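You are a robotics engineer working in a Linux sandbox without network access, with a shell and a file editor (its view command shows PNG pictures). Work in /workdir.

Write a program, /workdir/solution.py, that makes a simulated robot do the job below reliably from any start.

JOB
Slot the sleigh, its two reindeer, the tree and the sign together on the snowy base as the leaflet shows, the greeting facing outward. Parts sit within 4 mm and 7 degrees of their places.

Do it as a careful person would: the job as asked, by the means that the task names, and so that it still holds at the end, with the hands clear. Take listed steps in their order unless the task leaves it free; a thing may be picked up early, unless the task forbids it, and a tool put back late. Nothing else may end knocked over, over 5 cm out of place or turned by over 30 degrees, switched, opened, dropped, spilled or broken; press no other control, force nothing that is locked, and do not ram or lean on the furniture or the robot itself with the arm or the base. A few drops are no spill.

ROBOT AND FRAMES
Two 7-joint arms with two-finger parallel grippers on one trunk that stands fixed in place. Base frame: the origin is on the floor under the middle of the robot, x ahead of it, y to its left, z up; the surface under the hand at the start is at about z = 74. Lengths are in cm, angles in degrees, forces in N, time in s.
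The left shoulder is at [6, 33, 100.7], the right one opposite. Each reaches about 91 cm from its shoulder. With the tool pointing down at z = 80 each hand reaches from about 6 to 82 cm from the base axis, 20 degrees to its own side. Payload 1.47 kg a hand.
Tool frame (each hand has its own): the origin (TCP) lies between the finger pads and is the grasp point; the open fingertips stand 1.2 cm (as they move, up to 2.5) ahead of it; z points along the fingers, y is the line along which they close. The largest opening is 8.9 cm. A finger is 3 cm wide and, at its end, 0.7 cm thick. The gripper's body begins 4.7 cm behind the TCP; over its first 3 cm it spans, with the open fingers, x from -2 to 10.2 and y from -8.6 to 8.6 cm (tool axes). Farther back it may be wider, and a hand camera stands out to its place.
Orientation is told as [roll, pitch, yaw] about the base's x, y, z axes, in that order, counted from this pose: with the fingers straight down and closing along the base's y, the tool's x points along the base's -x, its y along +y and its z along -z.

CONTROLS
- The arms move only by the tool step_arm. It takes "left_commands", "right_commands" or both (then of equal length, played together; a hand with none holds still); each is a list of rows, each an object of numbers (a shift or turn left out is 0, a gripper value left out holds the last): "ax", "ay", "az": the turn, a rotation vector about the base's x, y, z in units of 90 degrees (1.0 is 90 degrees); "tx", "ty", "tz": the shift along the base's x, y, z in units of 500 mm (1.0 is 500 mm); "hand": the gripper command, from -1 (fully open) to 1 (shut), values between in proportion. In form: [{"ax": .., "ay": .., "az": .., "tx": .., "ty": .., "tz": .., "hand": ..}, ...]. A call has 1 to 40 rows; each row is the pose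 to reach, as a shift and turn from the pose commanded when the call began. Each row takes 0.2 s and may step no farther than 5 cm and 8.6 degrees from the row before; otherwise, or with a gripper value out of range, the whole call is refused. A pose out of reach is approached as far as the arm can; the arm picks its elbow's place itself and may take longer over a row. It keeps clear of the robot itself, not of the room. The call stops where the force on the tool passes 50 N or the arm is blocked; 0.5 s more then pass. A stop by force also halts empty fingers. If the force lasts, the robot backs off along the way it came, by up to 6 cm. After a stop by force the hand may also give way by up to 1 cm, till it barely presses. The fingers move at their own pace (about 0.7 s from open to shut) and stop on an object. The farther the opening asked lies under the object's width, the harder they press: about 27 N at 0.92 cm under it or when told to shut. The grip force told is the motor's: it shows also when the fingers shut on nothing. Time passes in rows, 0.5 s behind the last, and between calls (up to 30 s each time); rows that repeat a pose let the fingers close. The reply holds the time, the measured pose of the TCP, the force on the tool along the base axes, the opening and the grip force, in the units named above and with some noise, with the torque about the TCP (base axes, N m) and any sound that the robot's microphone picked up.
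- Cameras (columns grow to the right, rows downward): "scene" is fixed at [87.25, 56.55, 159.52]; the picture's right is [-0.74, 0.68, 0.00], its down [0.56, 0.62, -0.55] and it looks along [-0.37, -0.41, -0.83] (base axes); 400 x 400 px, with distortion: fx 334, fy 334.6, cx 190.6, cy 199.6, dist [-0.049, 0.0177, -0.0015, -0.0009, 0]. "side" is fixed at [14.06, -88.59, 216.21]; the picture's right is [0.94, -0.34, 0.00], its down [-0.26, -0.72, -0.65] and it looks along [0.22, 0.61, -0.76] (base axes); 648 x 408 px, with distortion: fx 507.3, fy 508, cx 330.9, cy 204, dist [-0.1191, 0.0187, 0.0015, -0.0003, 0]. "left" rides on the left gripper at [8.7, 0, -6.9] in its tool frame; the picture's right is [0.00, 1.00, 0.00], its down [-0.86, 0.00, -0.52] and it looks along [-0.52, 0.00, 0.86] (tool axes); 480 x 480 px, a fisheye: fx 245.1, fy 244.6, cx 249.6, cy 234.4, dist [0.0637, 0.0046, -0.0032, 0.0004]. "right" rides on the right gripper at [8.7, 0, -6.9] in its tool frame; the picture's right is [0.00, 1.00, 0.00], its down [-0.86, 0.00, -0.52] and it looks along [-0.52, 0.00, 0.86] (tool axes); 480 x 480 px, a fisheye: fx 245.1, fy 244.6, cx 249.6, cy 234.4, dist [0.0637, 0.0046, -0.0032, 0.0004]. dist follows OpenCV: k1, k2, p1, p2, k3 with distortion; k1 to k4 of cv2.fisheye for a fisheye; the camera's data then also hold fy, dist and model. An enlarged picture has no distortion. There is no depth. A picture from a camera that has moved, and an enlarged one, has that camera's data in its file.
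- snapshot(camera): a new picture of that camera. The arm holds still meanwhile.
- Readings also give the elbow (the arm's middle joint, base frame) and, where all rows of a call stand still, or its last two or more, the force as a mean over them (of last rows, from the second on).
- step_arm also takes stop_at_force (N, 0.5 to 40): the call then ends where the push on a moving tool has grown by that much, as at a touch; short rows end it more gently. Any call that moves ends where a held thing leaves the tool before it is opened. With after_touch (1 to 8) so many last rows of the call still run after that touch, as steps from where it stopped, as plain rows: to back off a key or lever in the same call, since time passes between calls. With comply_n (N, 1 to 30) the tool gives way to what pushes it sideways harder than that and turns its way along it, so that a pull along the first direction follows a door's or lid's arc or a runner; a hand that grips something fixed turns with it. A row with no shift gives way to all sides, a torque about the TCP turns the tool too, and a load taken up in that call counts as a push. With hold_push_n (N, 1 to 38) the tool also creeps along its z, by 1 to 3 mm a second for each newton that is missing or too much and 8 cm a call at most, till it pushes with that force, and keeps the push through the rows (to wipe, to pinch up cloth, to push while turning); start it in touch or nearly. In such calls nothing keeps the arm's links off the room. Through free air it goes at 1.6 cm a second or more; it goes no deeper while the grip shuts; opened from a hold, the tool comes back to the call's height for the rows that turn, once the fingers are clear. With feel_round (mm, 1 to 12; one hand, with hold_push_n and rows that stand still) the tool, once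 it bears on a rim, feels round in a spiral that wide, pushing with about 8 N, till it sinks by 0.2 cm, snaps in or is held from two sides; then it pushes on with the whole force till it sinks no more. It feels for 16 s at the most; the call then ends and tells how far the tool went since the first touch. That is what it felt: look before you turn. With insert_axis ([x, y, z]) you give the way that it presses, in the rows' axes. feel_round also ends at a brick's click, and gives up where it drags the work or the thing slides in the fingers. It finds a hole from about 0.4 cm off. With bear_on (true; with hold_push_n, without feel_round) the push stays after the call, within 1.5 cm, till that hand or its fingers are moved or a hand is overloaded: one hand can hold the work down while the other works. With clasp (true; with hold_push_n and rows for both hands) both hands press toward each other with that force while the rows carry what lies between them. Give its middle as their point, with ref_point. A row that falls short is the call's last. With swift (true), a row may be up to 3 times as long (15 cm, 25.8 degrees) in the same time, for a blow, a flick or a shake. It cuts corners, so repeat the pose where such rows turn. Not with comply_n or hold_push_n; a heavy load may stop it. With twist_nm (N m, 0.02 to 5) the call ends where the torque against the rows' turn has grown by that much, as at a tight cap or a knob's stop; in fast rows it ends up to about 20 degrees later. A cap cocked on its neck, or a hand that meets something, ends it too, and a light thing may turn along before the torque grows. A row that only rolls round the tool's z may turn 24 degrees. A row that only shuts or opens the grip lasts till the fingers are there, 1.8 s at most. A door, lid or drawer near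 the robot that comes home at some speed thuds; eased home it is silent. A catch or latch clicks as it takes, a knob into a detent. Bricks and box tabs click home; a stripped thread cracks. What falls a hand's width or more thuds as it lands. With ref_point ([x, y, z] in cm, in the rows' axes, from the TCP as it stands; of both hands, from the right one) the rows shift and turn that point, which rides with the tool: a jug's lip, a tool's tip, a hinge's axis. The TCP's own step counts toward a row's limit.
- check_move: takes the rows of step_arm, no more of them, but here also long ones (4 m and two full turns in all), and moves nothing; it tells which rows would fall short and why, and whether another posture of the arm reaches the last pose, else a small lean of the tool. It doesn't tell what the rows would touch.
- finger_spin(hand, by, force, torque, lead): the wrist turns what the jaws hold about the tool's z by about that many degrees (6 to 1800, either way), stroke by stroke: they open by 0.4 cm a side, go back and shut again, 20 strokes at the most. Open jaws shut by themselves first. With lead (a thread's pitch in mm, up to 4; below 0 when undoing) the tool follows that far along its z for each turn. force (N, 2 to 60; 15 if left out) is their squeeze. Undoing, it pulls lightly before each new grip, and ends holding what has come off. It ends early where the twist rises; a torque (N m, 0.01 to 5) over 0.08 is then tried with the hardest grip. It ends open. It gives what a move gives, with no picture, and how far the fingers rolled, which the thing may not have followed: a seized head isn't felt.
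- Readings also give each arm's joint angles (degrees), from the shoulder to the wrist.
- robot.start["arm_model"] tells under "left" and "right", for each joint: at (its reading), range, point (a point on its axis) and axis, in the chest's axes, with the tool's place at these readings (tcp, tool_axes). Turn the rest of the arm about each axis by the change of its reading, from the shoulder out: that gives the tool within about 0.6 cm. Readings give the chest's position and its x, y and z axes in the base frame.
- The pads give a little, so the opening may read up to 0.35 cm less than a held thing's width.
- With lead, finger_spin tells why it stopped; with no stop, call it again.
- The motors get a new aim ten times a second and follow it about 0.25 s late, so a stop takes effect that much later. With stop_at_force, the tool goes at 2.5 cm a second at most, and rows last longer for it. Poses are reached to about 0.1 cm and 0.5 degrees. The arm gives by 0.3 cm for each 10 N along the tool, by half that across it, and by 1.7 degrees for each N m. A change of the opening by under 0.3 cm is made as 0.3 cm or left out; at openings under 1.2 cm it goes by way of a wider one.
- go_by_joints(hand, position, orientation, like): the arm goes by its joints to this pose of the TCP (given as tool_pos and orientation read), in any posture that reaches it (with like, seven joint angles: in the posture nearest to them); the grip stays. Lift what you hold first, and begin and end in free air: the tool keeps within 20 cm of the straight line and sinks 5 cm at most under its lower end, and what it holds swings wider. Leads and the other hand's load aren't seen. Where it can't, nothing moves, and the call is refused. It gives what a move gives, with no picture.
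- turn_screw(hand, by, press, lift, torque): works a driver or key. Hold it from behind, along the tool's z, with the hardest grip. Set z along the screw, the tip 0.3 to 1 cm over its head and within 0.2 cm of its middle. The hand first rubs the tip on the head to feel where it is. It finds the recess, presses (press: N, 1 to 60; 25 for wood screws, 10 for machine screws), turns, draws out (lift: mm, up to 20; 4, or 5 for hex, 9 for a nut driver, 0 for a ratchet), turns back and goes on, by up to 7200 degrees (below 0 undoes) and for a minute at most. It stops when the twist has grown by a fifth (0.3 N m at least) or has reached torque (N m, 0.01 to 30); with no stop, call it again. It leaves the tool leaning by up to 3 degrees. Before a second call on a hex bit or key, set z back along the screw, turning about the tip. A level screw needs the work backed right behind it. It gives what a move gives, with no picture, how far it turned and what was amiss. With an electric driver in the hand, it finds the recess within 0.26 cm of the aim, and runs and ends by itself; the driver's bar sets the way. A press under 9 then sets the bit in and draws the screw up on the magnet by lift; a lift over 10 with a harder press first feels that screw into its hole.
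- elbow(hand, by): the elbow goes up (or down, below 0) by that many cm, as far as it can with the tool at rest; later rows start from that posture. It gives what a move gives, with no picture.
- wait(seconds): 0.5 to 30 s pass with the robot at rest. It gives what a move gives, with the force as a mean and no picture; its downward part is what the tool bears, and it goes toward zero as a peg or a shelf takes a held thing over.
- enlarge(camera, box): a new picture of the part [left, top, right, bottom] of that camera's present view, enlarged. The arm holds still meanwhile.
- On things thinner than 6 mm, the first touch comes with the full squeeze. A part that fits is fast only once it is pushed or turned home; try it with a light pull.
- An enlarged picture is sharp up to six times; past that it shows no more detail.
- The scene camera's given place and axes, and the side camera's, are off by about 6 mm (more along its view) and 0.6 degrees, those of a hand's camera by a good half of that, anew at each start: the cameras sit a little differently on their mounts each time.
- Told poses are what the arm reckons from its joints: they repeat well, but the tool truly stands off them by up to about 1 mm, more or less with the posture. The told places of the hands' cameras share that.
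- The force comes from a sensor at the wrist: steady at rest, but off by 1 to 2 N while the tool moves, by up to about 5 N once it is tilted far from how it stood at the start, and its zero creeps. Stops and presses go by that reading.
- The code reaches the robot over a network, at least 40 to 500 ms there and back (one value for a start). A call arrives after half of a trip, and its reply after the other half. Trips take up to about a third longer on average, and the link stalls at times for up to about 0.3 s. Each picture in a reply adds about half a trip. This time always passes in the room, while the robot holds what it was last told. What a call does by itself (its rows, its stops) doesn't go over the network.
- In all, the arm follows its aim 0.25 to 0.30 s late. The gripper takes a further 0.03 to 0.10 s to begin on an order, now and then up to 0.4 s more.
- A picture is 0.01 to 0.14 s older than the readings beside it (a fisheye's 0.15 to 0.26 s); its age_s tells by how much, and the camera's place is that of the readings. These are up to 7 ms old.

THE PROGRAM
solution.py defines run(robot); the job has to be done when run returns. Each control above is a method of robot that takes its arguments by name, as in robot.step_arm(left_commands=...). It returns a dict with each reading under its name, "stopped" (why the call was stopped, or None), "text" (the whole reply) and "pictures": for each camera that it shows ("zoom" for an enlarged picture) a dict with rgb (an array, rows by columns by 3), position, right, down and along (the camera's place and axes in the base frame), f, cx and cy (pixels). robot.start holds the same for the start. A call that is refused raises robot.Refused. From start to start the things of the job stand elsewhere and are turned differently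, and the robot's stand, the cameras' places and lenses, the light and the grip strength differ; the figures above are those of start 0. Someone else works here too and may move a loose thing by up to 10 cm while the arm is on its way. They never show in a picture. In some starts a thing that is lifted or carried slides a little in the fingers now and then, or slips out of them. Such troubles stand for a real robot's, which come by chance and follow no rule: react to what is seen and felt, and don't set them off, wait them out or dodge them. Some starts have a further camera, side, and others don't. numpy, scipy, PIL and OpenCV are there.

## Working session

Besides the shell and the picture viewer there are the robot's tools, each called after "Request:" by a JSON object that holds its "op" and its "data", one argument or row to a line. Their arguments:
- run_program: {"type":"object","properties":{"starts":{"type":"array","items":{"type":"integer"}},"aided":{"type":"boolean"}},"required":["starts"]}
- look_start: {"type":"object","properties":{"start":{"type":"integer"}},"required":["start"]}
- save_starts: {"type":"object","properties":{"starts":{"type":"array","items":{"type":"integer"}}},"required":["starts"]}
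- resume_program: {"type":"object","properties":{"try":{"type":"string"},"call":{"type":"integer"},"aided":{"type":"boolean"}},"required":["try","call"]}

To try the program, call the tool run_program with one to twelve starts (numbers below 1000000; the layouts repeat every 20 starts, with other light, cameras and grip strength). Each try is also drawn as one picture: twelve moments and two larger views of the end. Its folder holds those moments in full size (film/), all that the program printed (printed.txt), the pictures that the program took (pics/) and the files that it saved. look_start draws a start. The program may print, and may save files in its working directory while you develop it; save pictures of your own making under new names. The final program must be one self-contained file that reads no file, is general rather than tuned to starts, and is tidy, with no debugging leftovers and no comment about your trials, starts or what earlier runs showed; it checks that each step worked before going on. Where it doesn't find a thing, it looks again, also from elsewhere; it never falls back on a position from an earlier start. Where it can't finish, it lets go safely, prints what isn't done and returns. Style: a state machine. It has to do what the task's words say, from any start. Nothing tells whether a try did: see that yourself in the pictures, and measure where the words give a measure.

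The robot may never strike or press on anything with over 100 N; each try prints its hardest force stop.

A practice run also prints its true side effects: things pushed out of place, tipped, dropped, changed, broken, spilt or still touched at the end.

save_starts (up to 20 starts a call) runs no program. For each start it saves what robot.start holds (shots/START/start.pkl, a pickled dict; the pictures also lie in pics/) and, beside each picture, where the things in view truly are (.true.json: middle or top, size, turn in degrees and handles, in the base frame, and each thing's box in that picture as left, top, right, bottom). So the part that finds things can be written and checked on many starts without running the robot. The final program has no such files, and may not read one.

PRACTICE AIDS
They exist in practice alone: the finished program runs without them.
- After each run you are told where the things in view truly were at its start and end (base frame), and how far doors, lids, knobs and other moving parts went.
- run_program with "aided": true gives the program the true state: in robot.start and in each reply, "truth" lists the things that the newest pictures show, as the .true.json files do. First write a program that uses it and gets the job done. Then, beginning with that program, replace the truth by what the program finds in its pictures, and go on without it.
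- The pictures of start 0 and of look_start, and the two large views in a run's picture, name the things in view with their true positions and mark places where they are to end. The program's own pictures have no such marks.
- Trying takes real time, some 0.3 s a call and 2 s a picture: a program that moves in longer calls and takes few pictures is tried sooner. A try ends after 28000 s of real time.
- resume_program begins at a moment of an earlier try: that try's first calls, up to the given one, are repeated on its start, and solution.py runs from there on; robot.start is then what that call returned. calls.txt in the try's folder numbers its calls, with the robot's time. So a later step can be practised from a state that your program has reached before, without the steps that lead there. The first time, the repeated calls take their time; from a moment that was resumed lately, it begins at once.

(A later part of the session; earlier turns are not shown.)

```bash
cd /workdir; cat src/e_find.py
```

```text
# ------------------------------------------------------------------ finding things

LOOKOUTS = ((52, 40, 106, -90), (42, 22, 108, -30), (60, 24, 102, -70), (36, 44, 102, -50))


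def aimed_at(target, yaw, distance, tilt=(0, 0)):
    """The tool's pose from which its camera has the target in full view, ahead of the fingers."""
    T = tool_at((0, 0, 0), yaw, tilt)
    T[:3, 3] = target - apply(T @ CAMERA_MOUNT, distance * np.array([0, -.17, .985]))
    return T


def hover_over(arm, target, roll, distance, lean=0, opening=None):
    """Takes the camera over the target, with the last joint at about this roll and the wrist leaned back."""
    away = target - arm.shoulder
    yaw = np.degrees(np.arctan2(away[1], away[0])) + arm.sign * (roll - 180)
    T = aimed_at(target, yaw, distance, lean * unit(np.cross(away, UP))[:2])
    arm.travel(at_height(T, max(T[2, 3], arm.clear_height(T) - 1)), opening)


def refit(rig, slab, views, focus):
    """Fits the base or a rack to the views, with its parts or else bare. Keeps the old pose where they disagree.

    A slight tilt is put down to the camera: the slab is laid level again about the focus.
    """
    before, needed = slab.local, slice(0 if slab is rig.base else 1, 2)
    for targets, span in itertools.product((rig.group(slab), [slab]), (.6, 2)):
        place = slider(slab, range(6), apply(inv(slab.pose), focus))
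        match = fit(views, targets, rig.scene, place, (1, 1, .08, .2, .2, 3), (span, span, 0, 0, 0, 1 + span))
        place(match.x * [1, 1, 1, 0, 0, 1])
        agrees = match.share() > .6 and match.support[needed].min() > .55 and match.support[0] > .3
        if match.count() > 60 and agrees and match.spread[needed].max() < .08:
            return True
        slab.local = before
    return False


def search(rig, slab, views, near_to=None):
    """Searches wide views for the base or a rack. Returns whether it was found."""
    table, group = TableMap(views, TABLE_Z + slab.size[2]), rig.group(slab)
    before, best = slab.local, (.55, None)
    for candidate in slab_candidates(table, slab, 4, near_to):
        view = min(views, key=lambda view: np.linalg.norm(view.camera[:3, 3] - candidate[:3, 3]))
        slab.local = candidate
        match = fit([view], group if near_to is None else [slab], group, slider(slab, (0, 1, 5)), (1, 1, 3), (.8, .8, 3))
        score = (match.share() + match.support[:2].min()) / 2
        if match.count() > 150 and score > best[0]:
            best = (score, slab.local)
    slab.local = before if best[1] is None else best[1]
    return best[1] is not None


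def find_again(rig, arm, slab):
    """Finds the base or a rack that is no longer where it was, from one place after another."""
    last = slab.pose
    for roll, near_to in ((None, last), (90, last), (-90, last), (20, None)):
        if roll is None:
            arm.travel(at_height(arm.pose, max(arm.clear_height(arm.pose), 97)))
        else:
            hover_over(arm, last[:3, 3], roll, 30)
        if search(rig, slab, [arm.snapshot()], near_to):
            return
    raise Trouble('the ' + slab.name + ' is not to be seen')


def sight(rig, arm, slab, focus):
    """Looks at a point of the base or a rack from where the arm is. Returns the view if the slab is there."""
    view = arm.look(focus)
    return view if refit(rig, slab, [view], focus) else None


def calibrate(rig, arm):
    """Finds how the arm's camera truly sits on its mount, from the base seen in several postures."""
    base, views, sightings = rig.base, [], []
    marks = np.c_[np.vstack(SLOTS), np.zeros(4 * len(SLOTS))]
    arm.other.park()
    for roll, lean, distance in ((115, 0, 20), (60, 22, 26), (0, 0, 20), (-60, 22, 26), (-115, 0, 20)):
        focus = apply(base.pose, (-2.5, 0, 0))
        hover_over(arm, focus, roll, distance, lean)
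        view = arm.look(focus)
        place = slider(base, range(6), (-2.5, 0, 0))
        match = fit([view], rig.group(base), rig.scene, place, (1, 1, .4, 1, 1, 3), (2, 2, 0, 0, 0, 3))
        pixels = view.pixels(apply(base.pose, marks))
        level = flat(*base.pose[:2, 3], TABLE_Z + BASE_SIZE[2], yaw_of(base.pose))
        place(np.zeros(6))
        if match.count() < 100 or match.support[:2].min() < .55:
            return False
        base.local = level
        views.append(view)
        sightings.append((view.contains(pixels), pixels))

    def placer():
        move_base, mount = slider(base, (0, 1, 2, 5)), arm.mount_error

        def place(x):
            move_base(x[6:])
            arm.mount_error = mount @ twist(x[:6])
        return place

    def misfit(x):
        place(x)
        errors = [(view.pixels(apply(base.pose, marks)) - pixels)[inside].ravel()
                  for view, (inside, pixels) in zip(views, sightings)]
        return np.concatenate(errors + [4 * x / priors])

    before, place, priors = arm.mount_error, placer(), np.array([.4, .4, .4, .6, .6, .6, 2, 2, .04, 3])
    if np.abs(misfit(least_squares(misfit, np.zeros(10)).x)[:-10]).mean() > 3:
        arm.mount_error = before
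        return False
    fit(views, rig.group(base), rig.scene, placer(), priors / 8, reach=6)
    return True


# ------------------------------------------------------------------ watching from the side


def watch(watcher, target, across):
    """Posts an arm where its camera sees the other hand work at the target, about along this closing line."""
    options = []
    for yaw, distance, spin in itertools.product(range(0, 360, 10), (43, 50), (0, -30, 30)):
        heading = flat(0, 0, 0, yaw)[:3, 0]
        T = aimed_at(target, yaw, distance, 34 * np.cross(heading, UP)[:2])
        T = pose(target, spin * unit(target - (T @ CAMERA_MOUNT)[:3, 3])) @ pose(-target) @ T
        askew = min(angle_between(heading, across), angle_between(heading, -across))
        gap = gap_to_line(apply(T, [[0, 0, 0], [0, 0, -WRIST_BACK]]), watcher.other.shoulder, target)
        crossed = np.cross(target - watcher.other.shoulder, T[:3, 3] - target)[2] * watcher.sign < 0
        cost = (watcher.strain(T) + max(4 - watcher.slack(T), 0) + (askew / 50) ** 4 + max(21 - gap, 0) / 3 + 20 * crossed
                + distance / 40 + abs(spin) / 100 + np.linalg.norm(T[:3, 3] - watcher.pose[:3, 3]) / 100)
        options.append((cost, T))
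    T = min(options, key=lambda option: option[0])[1]
    shift, turn = difference(T, watcher.pose)
    if np.linalg.norm(shift) > 3 or np.linalg.norm(turn) > 5 or watcher.width < FULL_OPENING - 1:
        watcher.travel(T, FULL_OPENING)


def side_view(rig, watcher, focus, size=150):
    """A picture whose camera is set right by what it shows of the base, or None if that does not agree."""
    view = watcher.look(focus, size)
    told = view.told

    def place(x):
        view.told = told @ twist(x)

    match = fit([view], rig.group(rig.base), rig.scene, place, (.1, .1, .1, .4, .4, .3), (0, 0, 0, .8, .8, 0))
    return view if match.count() > 60 and match.share() > .55 else None


def fit_slip(rig, arm, view):
    """Finds how the held part has slid between the pads. Returns by how far, or None if it is not seen."""
    part, before = arm.held, arm.held.local
    for spans in ((.8, 1.2, 8), (2.2, 2.8, 20)):
        match = fit([view], [part], rig.scene, slider(part, (0, 2, 4), part.middle, arm.pose), (1, 1, 8), spans)
        slight = (abs(match.x) < 2 * match.spread + [.12, .08, 1.2]).all()
        if match.count() > 30 and match.support.min() > .5 and (slight or match.share() > .65):
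            if slight:
                at_joint = (part.local - before)[0] @ [0, 0, part.depth / 2, 1]
                part.local = flat(at_joint / (1 + (match.spread[0] / .025) ** 2), 0) @ before
            return abs(apply(part.local, part.rim) - apply(before, part.rim)).max()
        part.local = before
    return None


def fit_load(rig, arm, views):
    """Finds just how a part that was picked up anyhow sits in the hand. Returns whether it is seen."""
    part, before = arm.held, arm.held.local
    for spans in ((.5, 0, .5, 0, 5, 5), (1.8, 0, 1, 0, 15, 9)):
        fit(views, [part], rig.scene, slider(part, range(6), part.middle, arm.pose), (.8, .3, .5, 4, 9, 7), spans)
        match = fit(views, [part], rig.scene, slider(part, range(6), part.middle, arm.pose), (.3, .2, .3, 3, 5, 3))
        if match.count() > 60 and match.share() > .65:
            return True
        part.local = before
    return False


def sits_right(rig, part, views, if_hidden=False):
    """Whether the views show the part in its place on the base."""
    for spans in (None, (.6, 0, .8, 0, 0, 0)):
        match = fit(views, [part], rig.scene, slider(part, range(6), part.middle), (.15, .15, .3, 3, 3, 2), spans)
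        home, part.local = part.is_home(rig.base), part.goal
        if match.count() < 40:
            return if_hidden
        if match.share() > .6:
            return home
    return False


def knocked_off(rig, views):
    """The parts on the base that the views plainly show to be out of their places."""
    match = fit(views, rig.group(rig.base), rig.scene, slider(rig.base, (0, 1)), (.01, .01))
    mounted = [part for part in rig.group(rig.base)[1:] if part.local is part.goal]
    return [part for part in mounted
            if match.count(part) > 80 and match.share(part) < .3 and not sits_right(rig, part, views, True)]


def greeting_side(rig, view, sign):
    """1 if the dark line of letters is on what is taken for the sign's front, -1 if on its back, 0 if the view does not tell."""
    side = np.sign(apply(inv(sign.pose), view.camera[:3, 3])[1])
    points = np.array([[(x, side * PLY / 2, z) for x in np.linspace(-3.6, 3.6, 73)] for z in (1.4, 1.8, 2, 2.4)])
    pixels, bodies = view.pixels(apply(sign.pose, points)), rig.scene + view.hands
    clear = (view.cast(pixels.reshape(-1, 2), bodies)[2] == bodies.index(sign)).reshape(4, -1).all(0)
    clear = cv2.erode(clear[None].astype(np.uint8), np.ones((1, 5)))[0] > 0
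    if clear.sum() < 10:
        return 0
    light = view.sample(pixels)[..., 0][:, clear]
    darkening = 1 - light[1:3].mean() / light[[0, 3]].mean()
    return -side if darkening > .07 else side if abs(darkening) < .04 else 0


# ------------------------------------------------------------------ looking for lost parts


def settle(rig, part):
    """Lays a part that is seen lying onto what bears it, and makes that its parent."""
    T = resting(rig, part, part.pose)
    if abs(apply(T, part.rim) - apply(part.pose, part.rim)).max() < .45:
        part.local = T
    bearers = [slab for slab in rig.slabs if slab.heights(part.centre[None])[0] > TABLE_Z]
    part.attach(bearers[0] if bearers else None)


def guesses(rig, part, silhouettes, spot):
    """Batches of poses at which a lost part may be, each with the spans to search through."""
    yield [(T, (2, 0, 1, 0, 10, 0)) for T in (part.rack.pose @ part.home, rig.base.pose @ part.goal)]
    for centres in itertools.islice(crossings(silhouettes, spot, 2 + np.ptp(part.rim, axis=0).max() / 4), 7):
        yield [(T, None) for T in likely_poses(part, silhouettes, centres, 5)]


def locate(rig, part, views, spot):
    """Searches the views of a spot for a lost part, however it stands or lies. Returns whether it was found."""
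    silhouettes, stencil, found = [Silhouette(view, part, rig.scene) for view in views], Stencil(part), [(0, None)]
    for number, batch in enumerate(guesses(rig, part, silhouettes, spot)):
        for T, spans in batch:
            part.local = T
            match = fit(views, [part], rig.scene, slider(part, range(6), part.middle), (.4, .3, .4, 6, 6, 6), spans, 5)
            filled = stencil.score(silhouettes, part.pose[None, :3, :3], apply(part.pose, stencil.middle)[None])[0]
            sunk = apply(part.pose, part.rim)[:, 2].min() < TABLE_Z - .4
            if match.count() > 80 and filled > .08 and match.share() + min(filled, 2) / 10 > .75 and not sunk:
                found.append((match.share() + filled / 4, part.pose))
        worth, part.local = max(found, key=lambda option: option[0])
        if number and worth > 1.15:
            break
    if part.local is None:
        return False
    if part.name == 'seat' and part.local[2, 2] < 0:
        part.local = part.local @ OVER
    if part.name not in ('wall', 'body') and part.local[:3, 0] @ part.last_pose[:3, 0] < 0:
        part.local = part.local @ flat(0, 0, 0, 180)
    settle(rig, part)
    return True


def look_round(rig, spot):
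    """Views of this spot from four sides; the base and the racks in them are found anew."""
    spot = np.r_[spot[:2], TABLE_Z + 2]
    stand = np.r_[np.clip(spot[0], rig.edge + 4, rig.far - 2), spot[1:]]
    slacks = {arm: arm.slack(tool_at(stand + 17 * UP, 0)) for arm in rig.arms.values()}
    arm, views = max(slacks, key=lambda arm: slacks[arm] if slacks[arm] < 45 else 45 - slacks[arm]), []
    arm.other.park()
    for roll in (110, 35, -35, -110):
        hover_over(arm, stand, roll, 26, opening=FULL_OPENING)
        views.append(arm.look(spot, 330))
    for slab in rig.slabs:
        if len(near(apply(slab.pose, slab.rim), spot, 9)) and not refit(rig, slab, views, spot):
            search(rig, slab, views, slab.pose)
    return views
```

```bash
cd /workdir; cat src/a_model.py
```

```text
"""Slots the laser-cut sleigh scene together on its snowy base.

Lengths are in cm, angles in degrees and forces in N. A pose is a 4 x 4 matrix.
"""
import collections
import functools
import itertools

import cv2
import numpy as np
from scipy.optimize import least_squares, linprog
from scipy.spatial import cKDTree
from scipy.spatial.transform import Rotation

# ------------------------------------------------------------------ poses


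def pose(position=(0, 0, 0), turn=(0, 0, 0)):
    """The pose with this position and this rotation vector."""
    T = np.eye(4)
    T[:3, :3] = cv2.Rodrigues(np.radians(np.array(turn, float)))[0]
    T[:3, 3] = position
    return T


def flat(x, y, z=0, yaw=0):
    return pose((x, y, z), (0, 0, yaw))


def twist(six):
    return pose(six[:3], six[3:])


def inv(T):
    out = np.eye(4)
    out[:3, :3] = T[:3, :3].T
    out[:3, 3] = -T[:3, :3].T @ T[:3, 3]
    return out


def apply(T, points):
    return np.asarray(points, float) @ T[:3, :3].T + T[:3, 3]


def turn_of(T):
    return Rotation.from_matrix(T[:3, :3]).as_rotvec(degrees=True)


def yaw_of(T):
    return float(np.degrees(np.arctan2(T[1, 0], T[0, 0])))


def wrap(angle):
    return (angle + 180) % 360 - 180


def unit(v):
    return v / np.maximum(np.linalg.norm(v, axis=-1, keepdims=True), 1e-9)


def raised(T, dz):
    return flat(0, 0, dz) @ T


def at_height(T, z):
    return raised(T, z - T[2, 3])


def shifted(T, shift):
    return pose(shift) @ T


def angle_between(a, b):
    return np.degrees(np.arccos(np.clip((unit(a) * unit(b)).sum(-1), -1, 1)))


UP = np.array([0, 0, 1.])
DOWN = pose(turn=(0, 180, 0))
UPRIGHT = pose(turn=(90, 0, 0))
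OVER = pose(turn=(180, 0, 0))

# ------------------------------------------------------------------ shapes

COLOURS = {
    'table': (.68, .68, .68), 'snow': (.90, .89, .88), 'burnt': (.12, .11, .10),
    'brown': (.45, .27, .11), 'green': (.14, .32, .13), 'yellow': (.50, .38, .06),
    'tan': (.62, .50, .36), 'amber': (.50, .27, .09), 'rack': (.35, .36, .37),
    'rail': (.45, .48, .50), 'shade': (.13, .15, .16), 'pad': (.10, .10, .10),
    'unknown': (np.nan,) * 3,
}
SHADE = {name: k for k, name in enumerate(COLOURS)}
GRAIN = 0.02


def loop(text):
    return np.array([point.split(',') for point in text.split()], float)


def mirrored(text):
    """A symmetric outline from its right half, which starts and ends on the axis."""
    half = loop(text)
    return np.vstack([half, half[-2:0:-1] * [-1, 1]])


def oblong(x, y, length, width):
    return np.array([[-1, -1], [1, -1], [1, 1], [-1, 1]]) * [length / 2, width / 2] + [x, y]


class Solid:
    """An outline with holes, drawn out from lo to hi along the third axis of its frame."""

    def __init__(self, loops, lo, hi, face, side, frame=np.eye(4), spacing=0.15):
        self.loops, self.frame = loops, frame
        self.face, self.side = SHADE[face], SHADE[side]
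        self.lo, self.hi = np.r_[loops[0].min(0), lo], np.r_[loops[0].max(0), hi]
        self.mask = None
        if len(loops) > 1 or len(loops[0]) > 4:
            columns, rows = np.ceil((self.hi - self.lo)[:2] / GRAIN).astype(int) + 1
            self.mask = np.zeros((rows, columns), np.uint8)
            cv2.fillPoly(self.mask, [np.rint((c - self.lo[:2]) / GRAIN).astype(np.int32) for c in loops], 1)
        points, tangents = [], []
        for corners in loops:
            for a, b in zip(corners, np.roll(corners, -1, 0)):
                length = np.linalg.norm(b - a)
                count = max(1, round(length / (spacing if length < 10 else .4)))
                points += [a + (b - a) * (k + .5) / count for k in range(count)]
                tangents += [(b - a) / length] * count
        self.rim = apply(frame, np.vstack([np.c_[points, np.full(len(points), z)] for z in (lo, hi)]))
        self.tangents = np.tile(np.c_[tangents, np.zeros(len(points))] @ frame[:3, :3].T, (2, 1))

    def grid(self, spacing, margin=0.):
        """Evenly spaced points on and round the outline's plane."""
        xs, ys = (np.arange(self.lo[k] - margin + spacing / 2, self.hi[k] + margin, spacing) for k in (0, 1))
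        return np.array(list(itertools.product(xs, ys, [0.])))

    def covers(self, xy):
        cell = np.rint((xy - self.lo[:2]) / GRAIN).astype(int)
        rows, columns = self.mask.shape
        within = (cell >= 0).all(-1) & (cell < [columns, rows]).all(-1)
        return within & (self.mask[cell[..., 1].clip(0, rows - 1), cell[..., 0].clip(0, columns - 1)] > 0)


def block(xs, ys, zs, face, side=None):
    outline = oblong(np.mean(xs), np.mean(ys), abs(xs[1] - xs[0]), abs(ys[1] - ys[0]))
    return Solid([outline], min(zs), max(zs), face, side or face, spacing=0.4)


class Body:
    """A rigid thing. Its pose is kept relative to its parent, so it moves along with that."""

    def __init__(self, name, solids, traced=None):
        self.name, self.solids = name, solids
        self.parent, self.local = None, None
        traced = solids[:traced]
        self.rim = np.vstack([solid.rim for solid in traced])
        self.tangents = np.vstack([solid.tangents for solid in traced])

    @property
    def pose(self):
        return self.local if self.parent is None else self.parent.pose @ self.local

    @property
    def far_end(self):
        return apply(self.pose, self.rim)[:, 0].max()

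    @property
    def lighting(self):
        """How bright the faces and the sides are, against their listed colours."""
        return 1, 1

    def attach(self, parent, local=None):
        world = self.pose if local is None else None
        self.parent = parent
        self.local = local if local is not None else (world if parent is None else inv(parent.pose) @ world)


class Slab(Body):
    """The base or a rack, which stands loose on the table. Its frame lies in its top."""

    def __init__(self, name, solids, size, traced=None):
        super().__init__(name, solids, traced)
        self.size, self.drawn = size, 0.
        self.lows, self.highs = np.array([solid.lo for solid in solids]), np.array([solid.hi for solid in solids])

    def heights(self, points, margin=0.):
        """The height of its top under each point or within the margin of it, or else that of the table."""
        local = apply(inv(self.pose), points)[:, None, :2]
        over = ((local > self.lows[:, :2] - margin) & (local < self.highs[:, :2] + margin)).all(2)
        return np.where(over, self.pose[2, 3] + self.highs[:, 2], TABLE_Z).max(1)


# ------------------------------------------------------------------ the kit

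PLY = 0.3
TABLE_Z = 74.0
BASE_SIZE = (38.0, 14.0, 1.6)
RACK_SIZE = (19.94, 25.94, 1.3)
RAIL_LENGTH, RAIL_HEIGHT, RAIL_GAP, RAIL_SPAN = 19.45, 0.8, 0.16, 0.76
SLOTS = ([oblong(x, y, 1.85, .325) for x in (-6.7, 1.3) for y in (-2.5, 2.5)]
         + [oblong(-15.2, 1.4, 1.85, .325), oblong(-2.2, -5.7, 4.45, .325)]
         + [oblong(x, y, .325, 3.05) for x, y in ((10.7, -3), (13.9, -3), (12.1, 3.2), (15.3, 3.2))])
RACK_ROWS = {'left': (-11, -6.6, -2.2, 2.2, 6.6, 11), 'right': (-2.2, 2.2, 6.6, 11)}

OUTLINES = {
    'wall': [
        loop('-8.24,9.6 -8.23,9.05 -7.96,8.61 -7.7,8.43 -7.03,8.25 -6.48,5.87 -5.97,4.55 -5.42,3.82 -4.45,3.14 '
             '-4.82,2.59 -5.24,2.13 -6.21,1.53 -6.72,1.51 -6.91,1.79 -7.15,1.89 -7.56,1.77 -7.75,1.4 -7.66,1.08 '
             '-7.35,.9 -4.9,.9 -4.9,.2 -4.75,0 -3.25,0 -3.1,.2 -3.1,.9 3.1,.9 3.1,.2 3.25,0 4.75,0 4.9,.2 4.9,.9 '
             '6.62,.9 7.99,1.12 8.66,1.41 9.25,1.94 9.57,2.86 9.47,3.53 9.13,3.98 8.59,4.21 8.13,4.21 7.7,3.95 '
             '7.36,3.25 7.55,2.87 7.98,2.86 8.17,3.1 8.33,3.63 8.67,3.54 8.9,3.24 8.94,2.88 8.76,2.38 8.48,2.07 '
             '7.9,1.75 7.22,1.59 6.36,1.56 5.62,2.22 5.03,3.05 5.6,3.45 6.13,3.94 6.65,4.96 7.02,6.15 7.12,6.79 '
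             '6.96,7.22 6.56,7.55 6.14,7.6 5.36,7.34 5.23,6.98 5.23,5.52 4.91,5.52 4.91,6.91 4.78,7.18 4.33,6.93 '
             '3.52,6.21 3.09,6.05 2.58,6 2.44,5.78 2.44,4.02 2.12,4.02 2.12,5.78 1.98,6 -1.42,6 -1.56,5.78 '
             '-1.56,4.02 -1.88,4.02 -1.88,5.78 -2.02,6 -2.5,6.06 -3.16,6.43 -3.89,7.78 -4.15,8.1 -4.44,8.27 '
             '-4.56,8.09 -4.56,6.31 -4.88,6.31 -4.88,8.06 -5,8.28 -5,8.49 -5.45,8.82 -6.17,9.92 -6.7,10.25 '
             '-7.32,10.29 -7.9,10.05'),
        loop('-2.98,2.98 -2.76,2.19 -3.82,1.52 -5.16,1.52 -4.45,2.24 -3.89,2.98'),
        loop('-.39,2.51 -.39,2.16 -.69,1.53 -2.89,1.53 -1.88,2.45 -1.35,2.8 -.75,2.8'),
        loop('.97,2.51 1.33,2.8 1.93,2.8 2.46,2.45 3.46,1.53 1.27,1.53 .97,2.16'),
        loop('3.57,2.98 4.44,2.98 5.02,2.2 5.56,1.53 4.34,1.53 3.34,2.19'),
        loop('-.24,3 .82,3 .54,2.44 .76,1.53 -.2,1.53 .04,2.44'),
        loop('-7.03,9.5 -6.35,9.01 -5.98,8.3 -5.74,7.14 -5.73,5.87 -6.07,7.55 -6.56,8.87'),
        loop('.3,5.32 .51,4.9 .98,4.84 .65,4.52 .72,4.03 .3,4.24 -.13,4.03 -.06,4.52 -.39,4.84 .08,4.9')],
    'bearer': [
        mirrored('0,0 2.2,0 2.34,.22 2.34,1 2.66,1 2.66,.22 2.8,0 3.3,0 3.3,1.9 .7,1.9 .7,2.13 .53,2.3 0,2.3')],
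    'seat': [oblong(0, 0, 5.6, 4.6), oblong(-2, 0, .35, 1.45), oblong(2, 0, .35, 1.45)],
    'backrest': [
        mirrored('0,0 2.2,0 2.34,.22 2.34,1.8 2.66,1.8 2.66,.22 2.8,0 3.3,0 3.3,3.8 3,4.17 2.65,4.48 2.25,4.66 '
                 '1.4,4.77 .92,4.93 .54,5.16 0,5.6'),
        mirrored('0,2.9 .45,2.63 .33,3.14 .73,3.49 .2,3.53 0,4.02')],
    'dashboard': [
        mirrored('0,0 2.2,0 2.34,.22 2.34,1.8 2.66,1.8 2.66,.22 2.8,0 3.3,0 3.3,3.1 2.5,3.5 1.6,3.8 .8,3.92 0,3.95'),
        mirrored('0,2.18 .3,2.3 .42,2.6 .3,2.9 0,3.02')],
    'leg': [
        mirrored('0,0 1.35,0 1.5,.22 1.5,.97 1.43,1.5 1.4,2.3 1.53,3.75 1.52,4.37 1.4,5 1.28,5.28 1.05,5.56 '
                 '.65,5.7 .32,5.7 .16,5.48 .16,4.7 0,4.7'),
        mirrored('0,1 .78,1 .58,2.7 0,3.35')],
    'body': [
        loop('4.6,4.26 4.4,4.44 3.49,4.79 3,5.19 2.68,5.19 2.56,5 2.56,4.42 2.24,4.42 2.24,5 2.1,5.2 1.8,5.2 '
             '1.64,4.96 1.48,4.48 1.48,4.18 1.59,3.89 1.16,3.02 .69,2.43 -3.12,2.43 -3.46,2.36 -4,2.79 -4.22,3.22 '
             '-4.44,3.27 -4.64,2.64 -4.44,2.14 -3.87,1.64 -3.85,.63 -3.67,.3 -3.43,.12 -2.87,.02 -2.74,.24 -2.74,1 '
             '-2.42,1 -2.42,.23 -2.26,0 .34,0 .5,.24 .5,1 .82,1 .82,.24 .98,0 1.55,0 1.91,.21 2.13,.55 2.18,.95 '
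             '2.17,1.69 2.61,2.67 2.84,3.38 4.29,3.59 4.6,3.85')],
    'antlers': [
        mirrored('0,.8 .16,.8 .16,.23 .28,0 .83,0 .85,.87 1.6,1.03 1.71,1.2 1.57,1.43 .9,1.45 1.38,1.88 1.9,2.51 '
                 '2.35,2.57 2.6,2.71 2.9,3.23 2.85,3.48 2.63,3.5 2.37,3.08 2.13,2.96 2.31,3.74 2.25,4.45 2.08,4.52 '
                 '1.93,4.4 1.8,3.52 1.36,2.76 1.21,3.38 .94,3.83 .77,4.01 .56,3.95 .52,3.76 .8,3.12 .9,2.33 '
                 '.14,1.74 0,1.74')],
    'short tree': [
        mirrored('0,0 .75,0 .9,.2 .9,1.8 3.3,1.8 1.8,4.1 2.68,4.1 1.3,6.5 1.97,6.5 .9,8.5 .3,8.5 .17,8.28 '
                 '.17,4.7 0,4.7')],
    'tall tree': [
        mirrored('0,3.8 .17,3.8 .17,.22 .3,0 .88,0 .88,.9 3.3,.9 1.8,3.2 2.68,3.2 1.3,5.6 1.97,5.6 .8,7.8 1.2,7.8 '
                 '.53,10 .28,10 .17,9.8 .17,9.3 0,9.3')],
    'star': [mirrored('0,1.42 .16,1.42 .16,.85 .29,.65 .3,.47 1.18,0 .97,1.34 1.9,2.28 .6,2.47 0,3.62')],
    'sign': [mirrored('0,0 2.05,0 2.2,.2 2.2,.9 4.1,.9 4.38,1.02 4.5,1.3 4.5,2.5 4.38,2.8 4.1,2.9 0,2.9')],
}
FINISH = {'antlers': ('tan', 'amber'), 'sign': ('tan', 'amber'), 'star': ('yellow', 'burnt'),
          'short tree': ('green', 'burnt'), 'tall tree': ('green', 'burnt')}
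ONE_WAY = ('wall', 'body', 'sign')

# How far above its place a part first meets its mates, and how far the joint then slides.
JOINTS = {'wall': (.9, .9), 'bearer': (3, 1), 'seat': (1.2, .4), 'backrest': (3.9, 1.8), 'dashboard': (3.5, 1.8),
          'leg': (.9, .9), 'body': (2, 1), 'antlers': (1.6, .8), 'short tree': (.9, .9), 'tall tree': (7.6, 3.8),
          'star': (2.1, .8), 'sign': (.9, .9)}

# In the leaflet's order: kind, rack, place in the rack, place on the base, and the steps that it builds on.
LEAFLET = [
    ('wall', 'left', flat(-.5, 6.6), flat(-2.7, 2.5, -.9), ()),
    ('wall', 'left', flat(-.5, 11), flat(-2.7, -2.5, -.9), ()),
    ('bearer', 'left', flat(-5, -11), flat(-4.42, 0, 2.12, 90), (0, 1)),
    ('bearer', 'left', flat(5, -11), flat(-.42, 0, 2.12, 90), (0, 1)),
    ('seat', 'right', flat(0, -9.3, .95), flat(-2.42, 0, 4.17), (2, 3)),
    ('backrest', 'left', flat(-5, -2.2), flat(-7.42, 0, 3.66, 90), (0, 1)),
    ('dashboard', 'left', flat(5, -2.2), flat(2.37, 0, 2.98, 90), (0, 1)),
    ('leg', 'right', flat(-7, -2.2), flat(10.7, -3, -.9, 90), ()),
    ('leg', 'right', flat(0, -2.2), flat(13.9, -3, -.9, 90), ()),
    ('leg', 'right', flat(7, -2.2), flat(12.1, 3.2, -.9, 90), ()),
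    ('leg', 'right', flat(7, 2.2), flat(15.3, 3.2, -.9, 90), ()),
    ('body', 'right', flat(-3.65, 6.6), flat(13.26, -3, 2.8), (7, 8)),
    ('body', 'right', flat(3.85, 11), flat(14.66, 3.2, 2.8), (9, 10)),
    ('antlers', 'right', flat(-3, 2.2), flat(15.66, -3, 6.42, 90), (11,)),
    ('antlers', 'right', flat(-6, 11), flat(17.06, 3.2, 6.42, 90), (12,)),
    ('short tree', 'left', flat(-5, 2.2), flat(-15.2, 1.4, -.9), ()),
    ('tall tree', 'left', flat(5, 2.2), flat(-15.2, 1.4, 0, 90), (15,)),
    ('star', 'left', flat(6.8, -6.6), flat(-15.2, 1.4, 7.88), (16,)),
    ('sign', 'left', flat(-4, -6.6), flat(-2.2, -5.7, -.9), ()),
]


class Part(Body):
    """A plywood part. Its x runs along it and its z upward; all but the seat stand on edge."""

    def __init__(self, kind, rack, home, goal, mates):
        face, side = FINISH.get(kind, ('brown', 'burnt'))
        frame = np.eye(4) if kind == 'seat' else UPRIGHT
        self.plate = plate = Solid(OUTLINES[kind], -PLY / 2, PLY / 2, face, side, frame)
        super().__init__(kind, [plate])
        inside = plate.grid(.4)
        inside = inside[plate.covers(inside[:, :2])]
        self.surface = np.vstack([self.rim] + [apply(frame, inside + [0, 0, z]) for z in (-PLY / 2, PLY / 2)])
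        self.normal = frame[:3, 2]
        self.rack, self.home, self.goal, self.mates = rack, home, goal, mates
        self.travel, self.depth = JOINTS[kind]
        self.attach(rack, home)
        self.middle = (self.rim.min(0) + self.rim.max(0)) / 2
        self.top = np.array([0, 0, self.rim[:, 2].max()])
        self.shelved, self.last_pose, self.missed = True, None, []

    @property
    def centre(self):
        return apply(self.pose, self.middle)

    @property
    def goals(self):
        """The poses on the base that are right for this part."""
        return [self.goal] if self.name in ONE_WAY else [self.goal, self.goal @ flat(0, 0, 0, 180)]

    def misfit(self, base):
        """The shift of its middle and the angle by which it stands off its place."""
        errors = [inv(base.pose @ goal) @ self.pose for goal in self.goals]
        error = min(errors, key=lambda T: np.linalg.norm(turn_of(T)))
        return apply(error, self.middle) - self.middle, np.linalg.norm(turn_of(error))

    def is_home(self, base):
        """Whether it stands well within the tolerances; antlers are held to less, as they show a leaning reindeer."""
        shift, angle = self.misfit(base)
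        return np.linalg.norm(shift) < (.22 if self.name == 'antlers' else .32) and angle < 5.8

    def is_slotted(self, base):
        """Whether it stands in its slots, be it askew or not pushed home."""
        shift, angle = self.misfit(base)
        return abs(shift[:2]).max() < .8 and shift[2] < self.depth and angle < 15

    def lose(self):
        if self.local is not None:
            self.last_pose = self.pose
        self.parent, self.local, self.shelved = None, None, False

    @property
    def lighting(self):
        upward = abs(self.pose[2, :3] @ self.normal)
        return 1 + .75 * upward, 1 - .4 * upward


def make_base():
    length, width, height = BASE_SIZE
    top = Solid([oblong(0, 0, length, width)] + SLOTS, -.9, 0, 'snow', 'burnt')
    bottom = block((-length / 2, length / 2), (-width / 2, width / 2), (-height, -.9), 'burnt')
    base = Slab('base', [top, bottom], BASE_SIZE, 1)
    upper = base.rim[:, 2] == 0
    base.rim, base.tangents = base.rim[upper], base.tangents[upper]
    return base


def make_rack(side):
    length, width, height = RACK_SIZE
    solids = [block((-length / 2, length / 2), (-width / 2, width / 2), (-height, 0), 'rack', 'shade')]
    along = (-RAIL_LENGTH / 2, RAIL_LENGTH / 2)
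    for row, sign in itertools.product(RACK_ROWS[side], (-1, 1)):
        solids.append(block(along, (row + sign * RAIL_GAP, row + sign * RAIL_SPAN), (0, RAIL_HEIGHT), 'rail', 'shade'))
    if side == 'right':
        solids += [block((x - .3, x + .3), (-10.8, -7.8), (0, RAIL_HEIGHT), 'rail', 'shade') for x in (-1.7, 1.7)]
    rack = Slab(side + ' rack', solids, RACK_SIZE)
    rack.side = side
    return rack


# ------------------------------------------------------------------ the hand

CAMERA_MOUNT = np.array([[0, -.8559, -.5171, 8.68], [1, 0, 0, 0], [0, -.5171, .8559, -6.99], [0, 0, 0, 1]])
PAD_WIDTH, PAD_THICKNESS, PAD_LENGTH = 3.1, 0.72, 3.9


def tip_lead(width):
    """How far the fingertips stand ahead of the TCP at this opening."""
    return np.sqrt(32.5 - (width / 2 - .75) ** 2) - 3.15


def hand_boxes(width):
    """The gripper as boxes (x range, y range, z range) in the tool frame; the pads come first."""
    tip, half = tip_lead(width), width / 2
    boxes = [((-PAD_WIDTH / 2, PAD_WIDTH / 2), (half, half + PAD_THICKNESS), (tip - PAD_LENGTH, tip)),
             ((-.85, .85), (half + .7, half + 1.35), (tip - PAD_LENGTH, tip - .8)),
             ((-1.35, 1.35), (min(half, 1) + .2, half + 1.8), (-4.7, tip - PAD_LENGTH)),
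             ((-1, 1), (half + 1.8, half + 3.2), (-4.7, tip - 4.8)),
             ((-.7, .7), (half + 3.2, min(half + 5, 8.6)), (-8, tip - 5.8))]
    boxes = [(xs, (sign * ys[0], sign * ys[1]), zs) for xs, ys, zs in boxes for sign in (-1, 1)]
    return boxes + [((-2.2, 2.9), (-5.2, 5.2), (-8, -4.7)), ((-5, 3.6), (-5.2, 5.2), (-22, -8)),
                    ((7.4, 11), (-1.4, 1.4), (-10.2, -6.6))]


@functools.lru_cache(maxsize=None)
def hand_extents(width):
    """The middles and the half sizes of the gripper's boxes."""
    boxes = np.array(hand_boxes(width))
    return boxes.mean(2), np.ptp(boxes, axis=2) / 2


@functools.lru_cache(maxsize=None)
def hand_points(width):
    """Points along all edges of the gripper's boxes."""
    points = []
    for box in hand_boxes(width):
        for a, b in itertools.combinations(np.array(list(itertools.product(*box))), 2):
            if (a != b).sum() == 1:
                points.append(np.linspace(a, b, int(abs(b - a).max() / .8) + 2))
    return np.unique(np.vstack(points), axis=0)


HOUSING = np.array([corner for box in hand_boxes(0)[-3:] for corner in itertools.product(*box)])


@functools.lru_cache(maxsize=None)
def hand_solids(width):
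    return [block(*box, 'pad' if k < 2 else 'unknown') for k, box in enumerate(hand_boxes(width)[:-1])]
```

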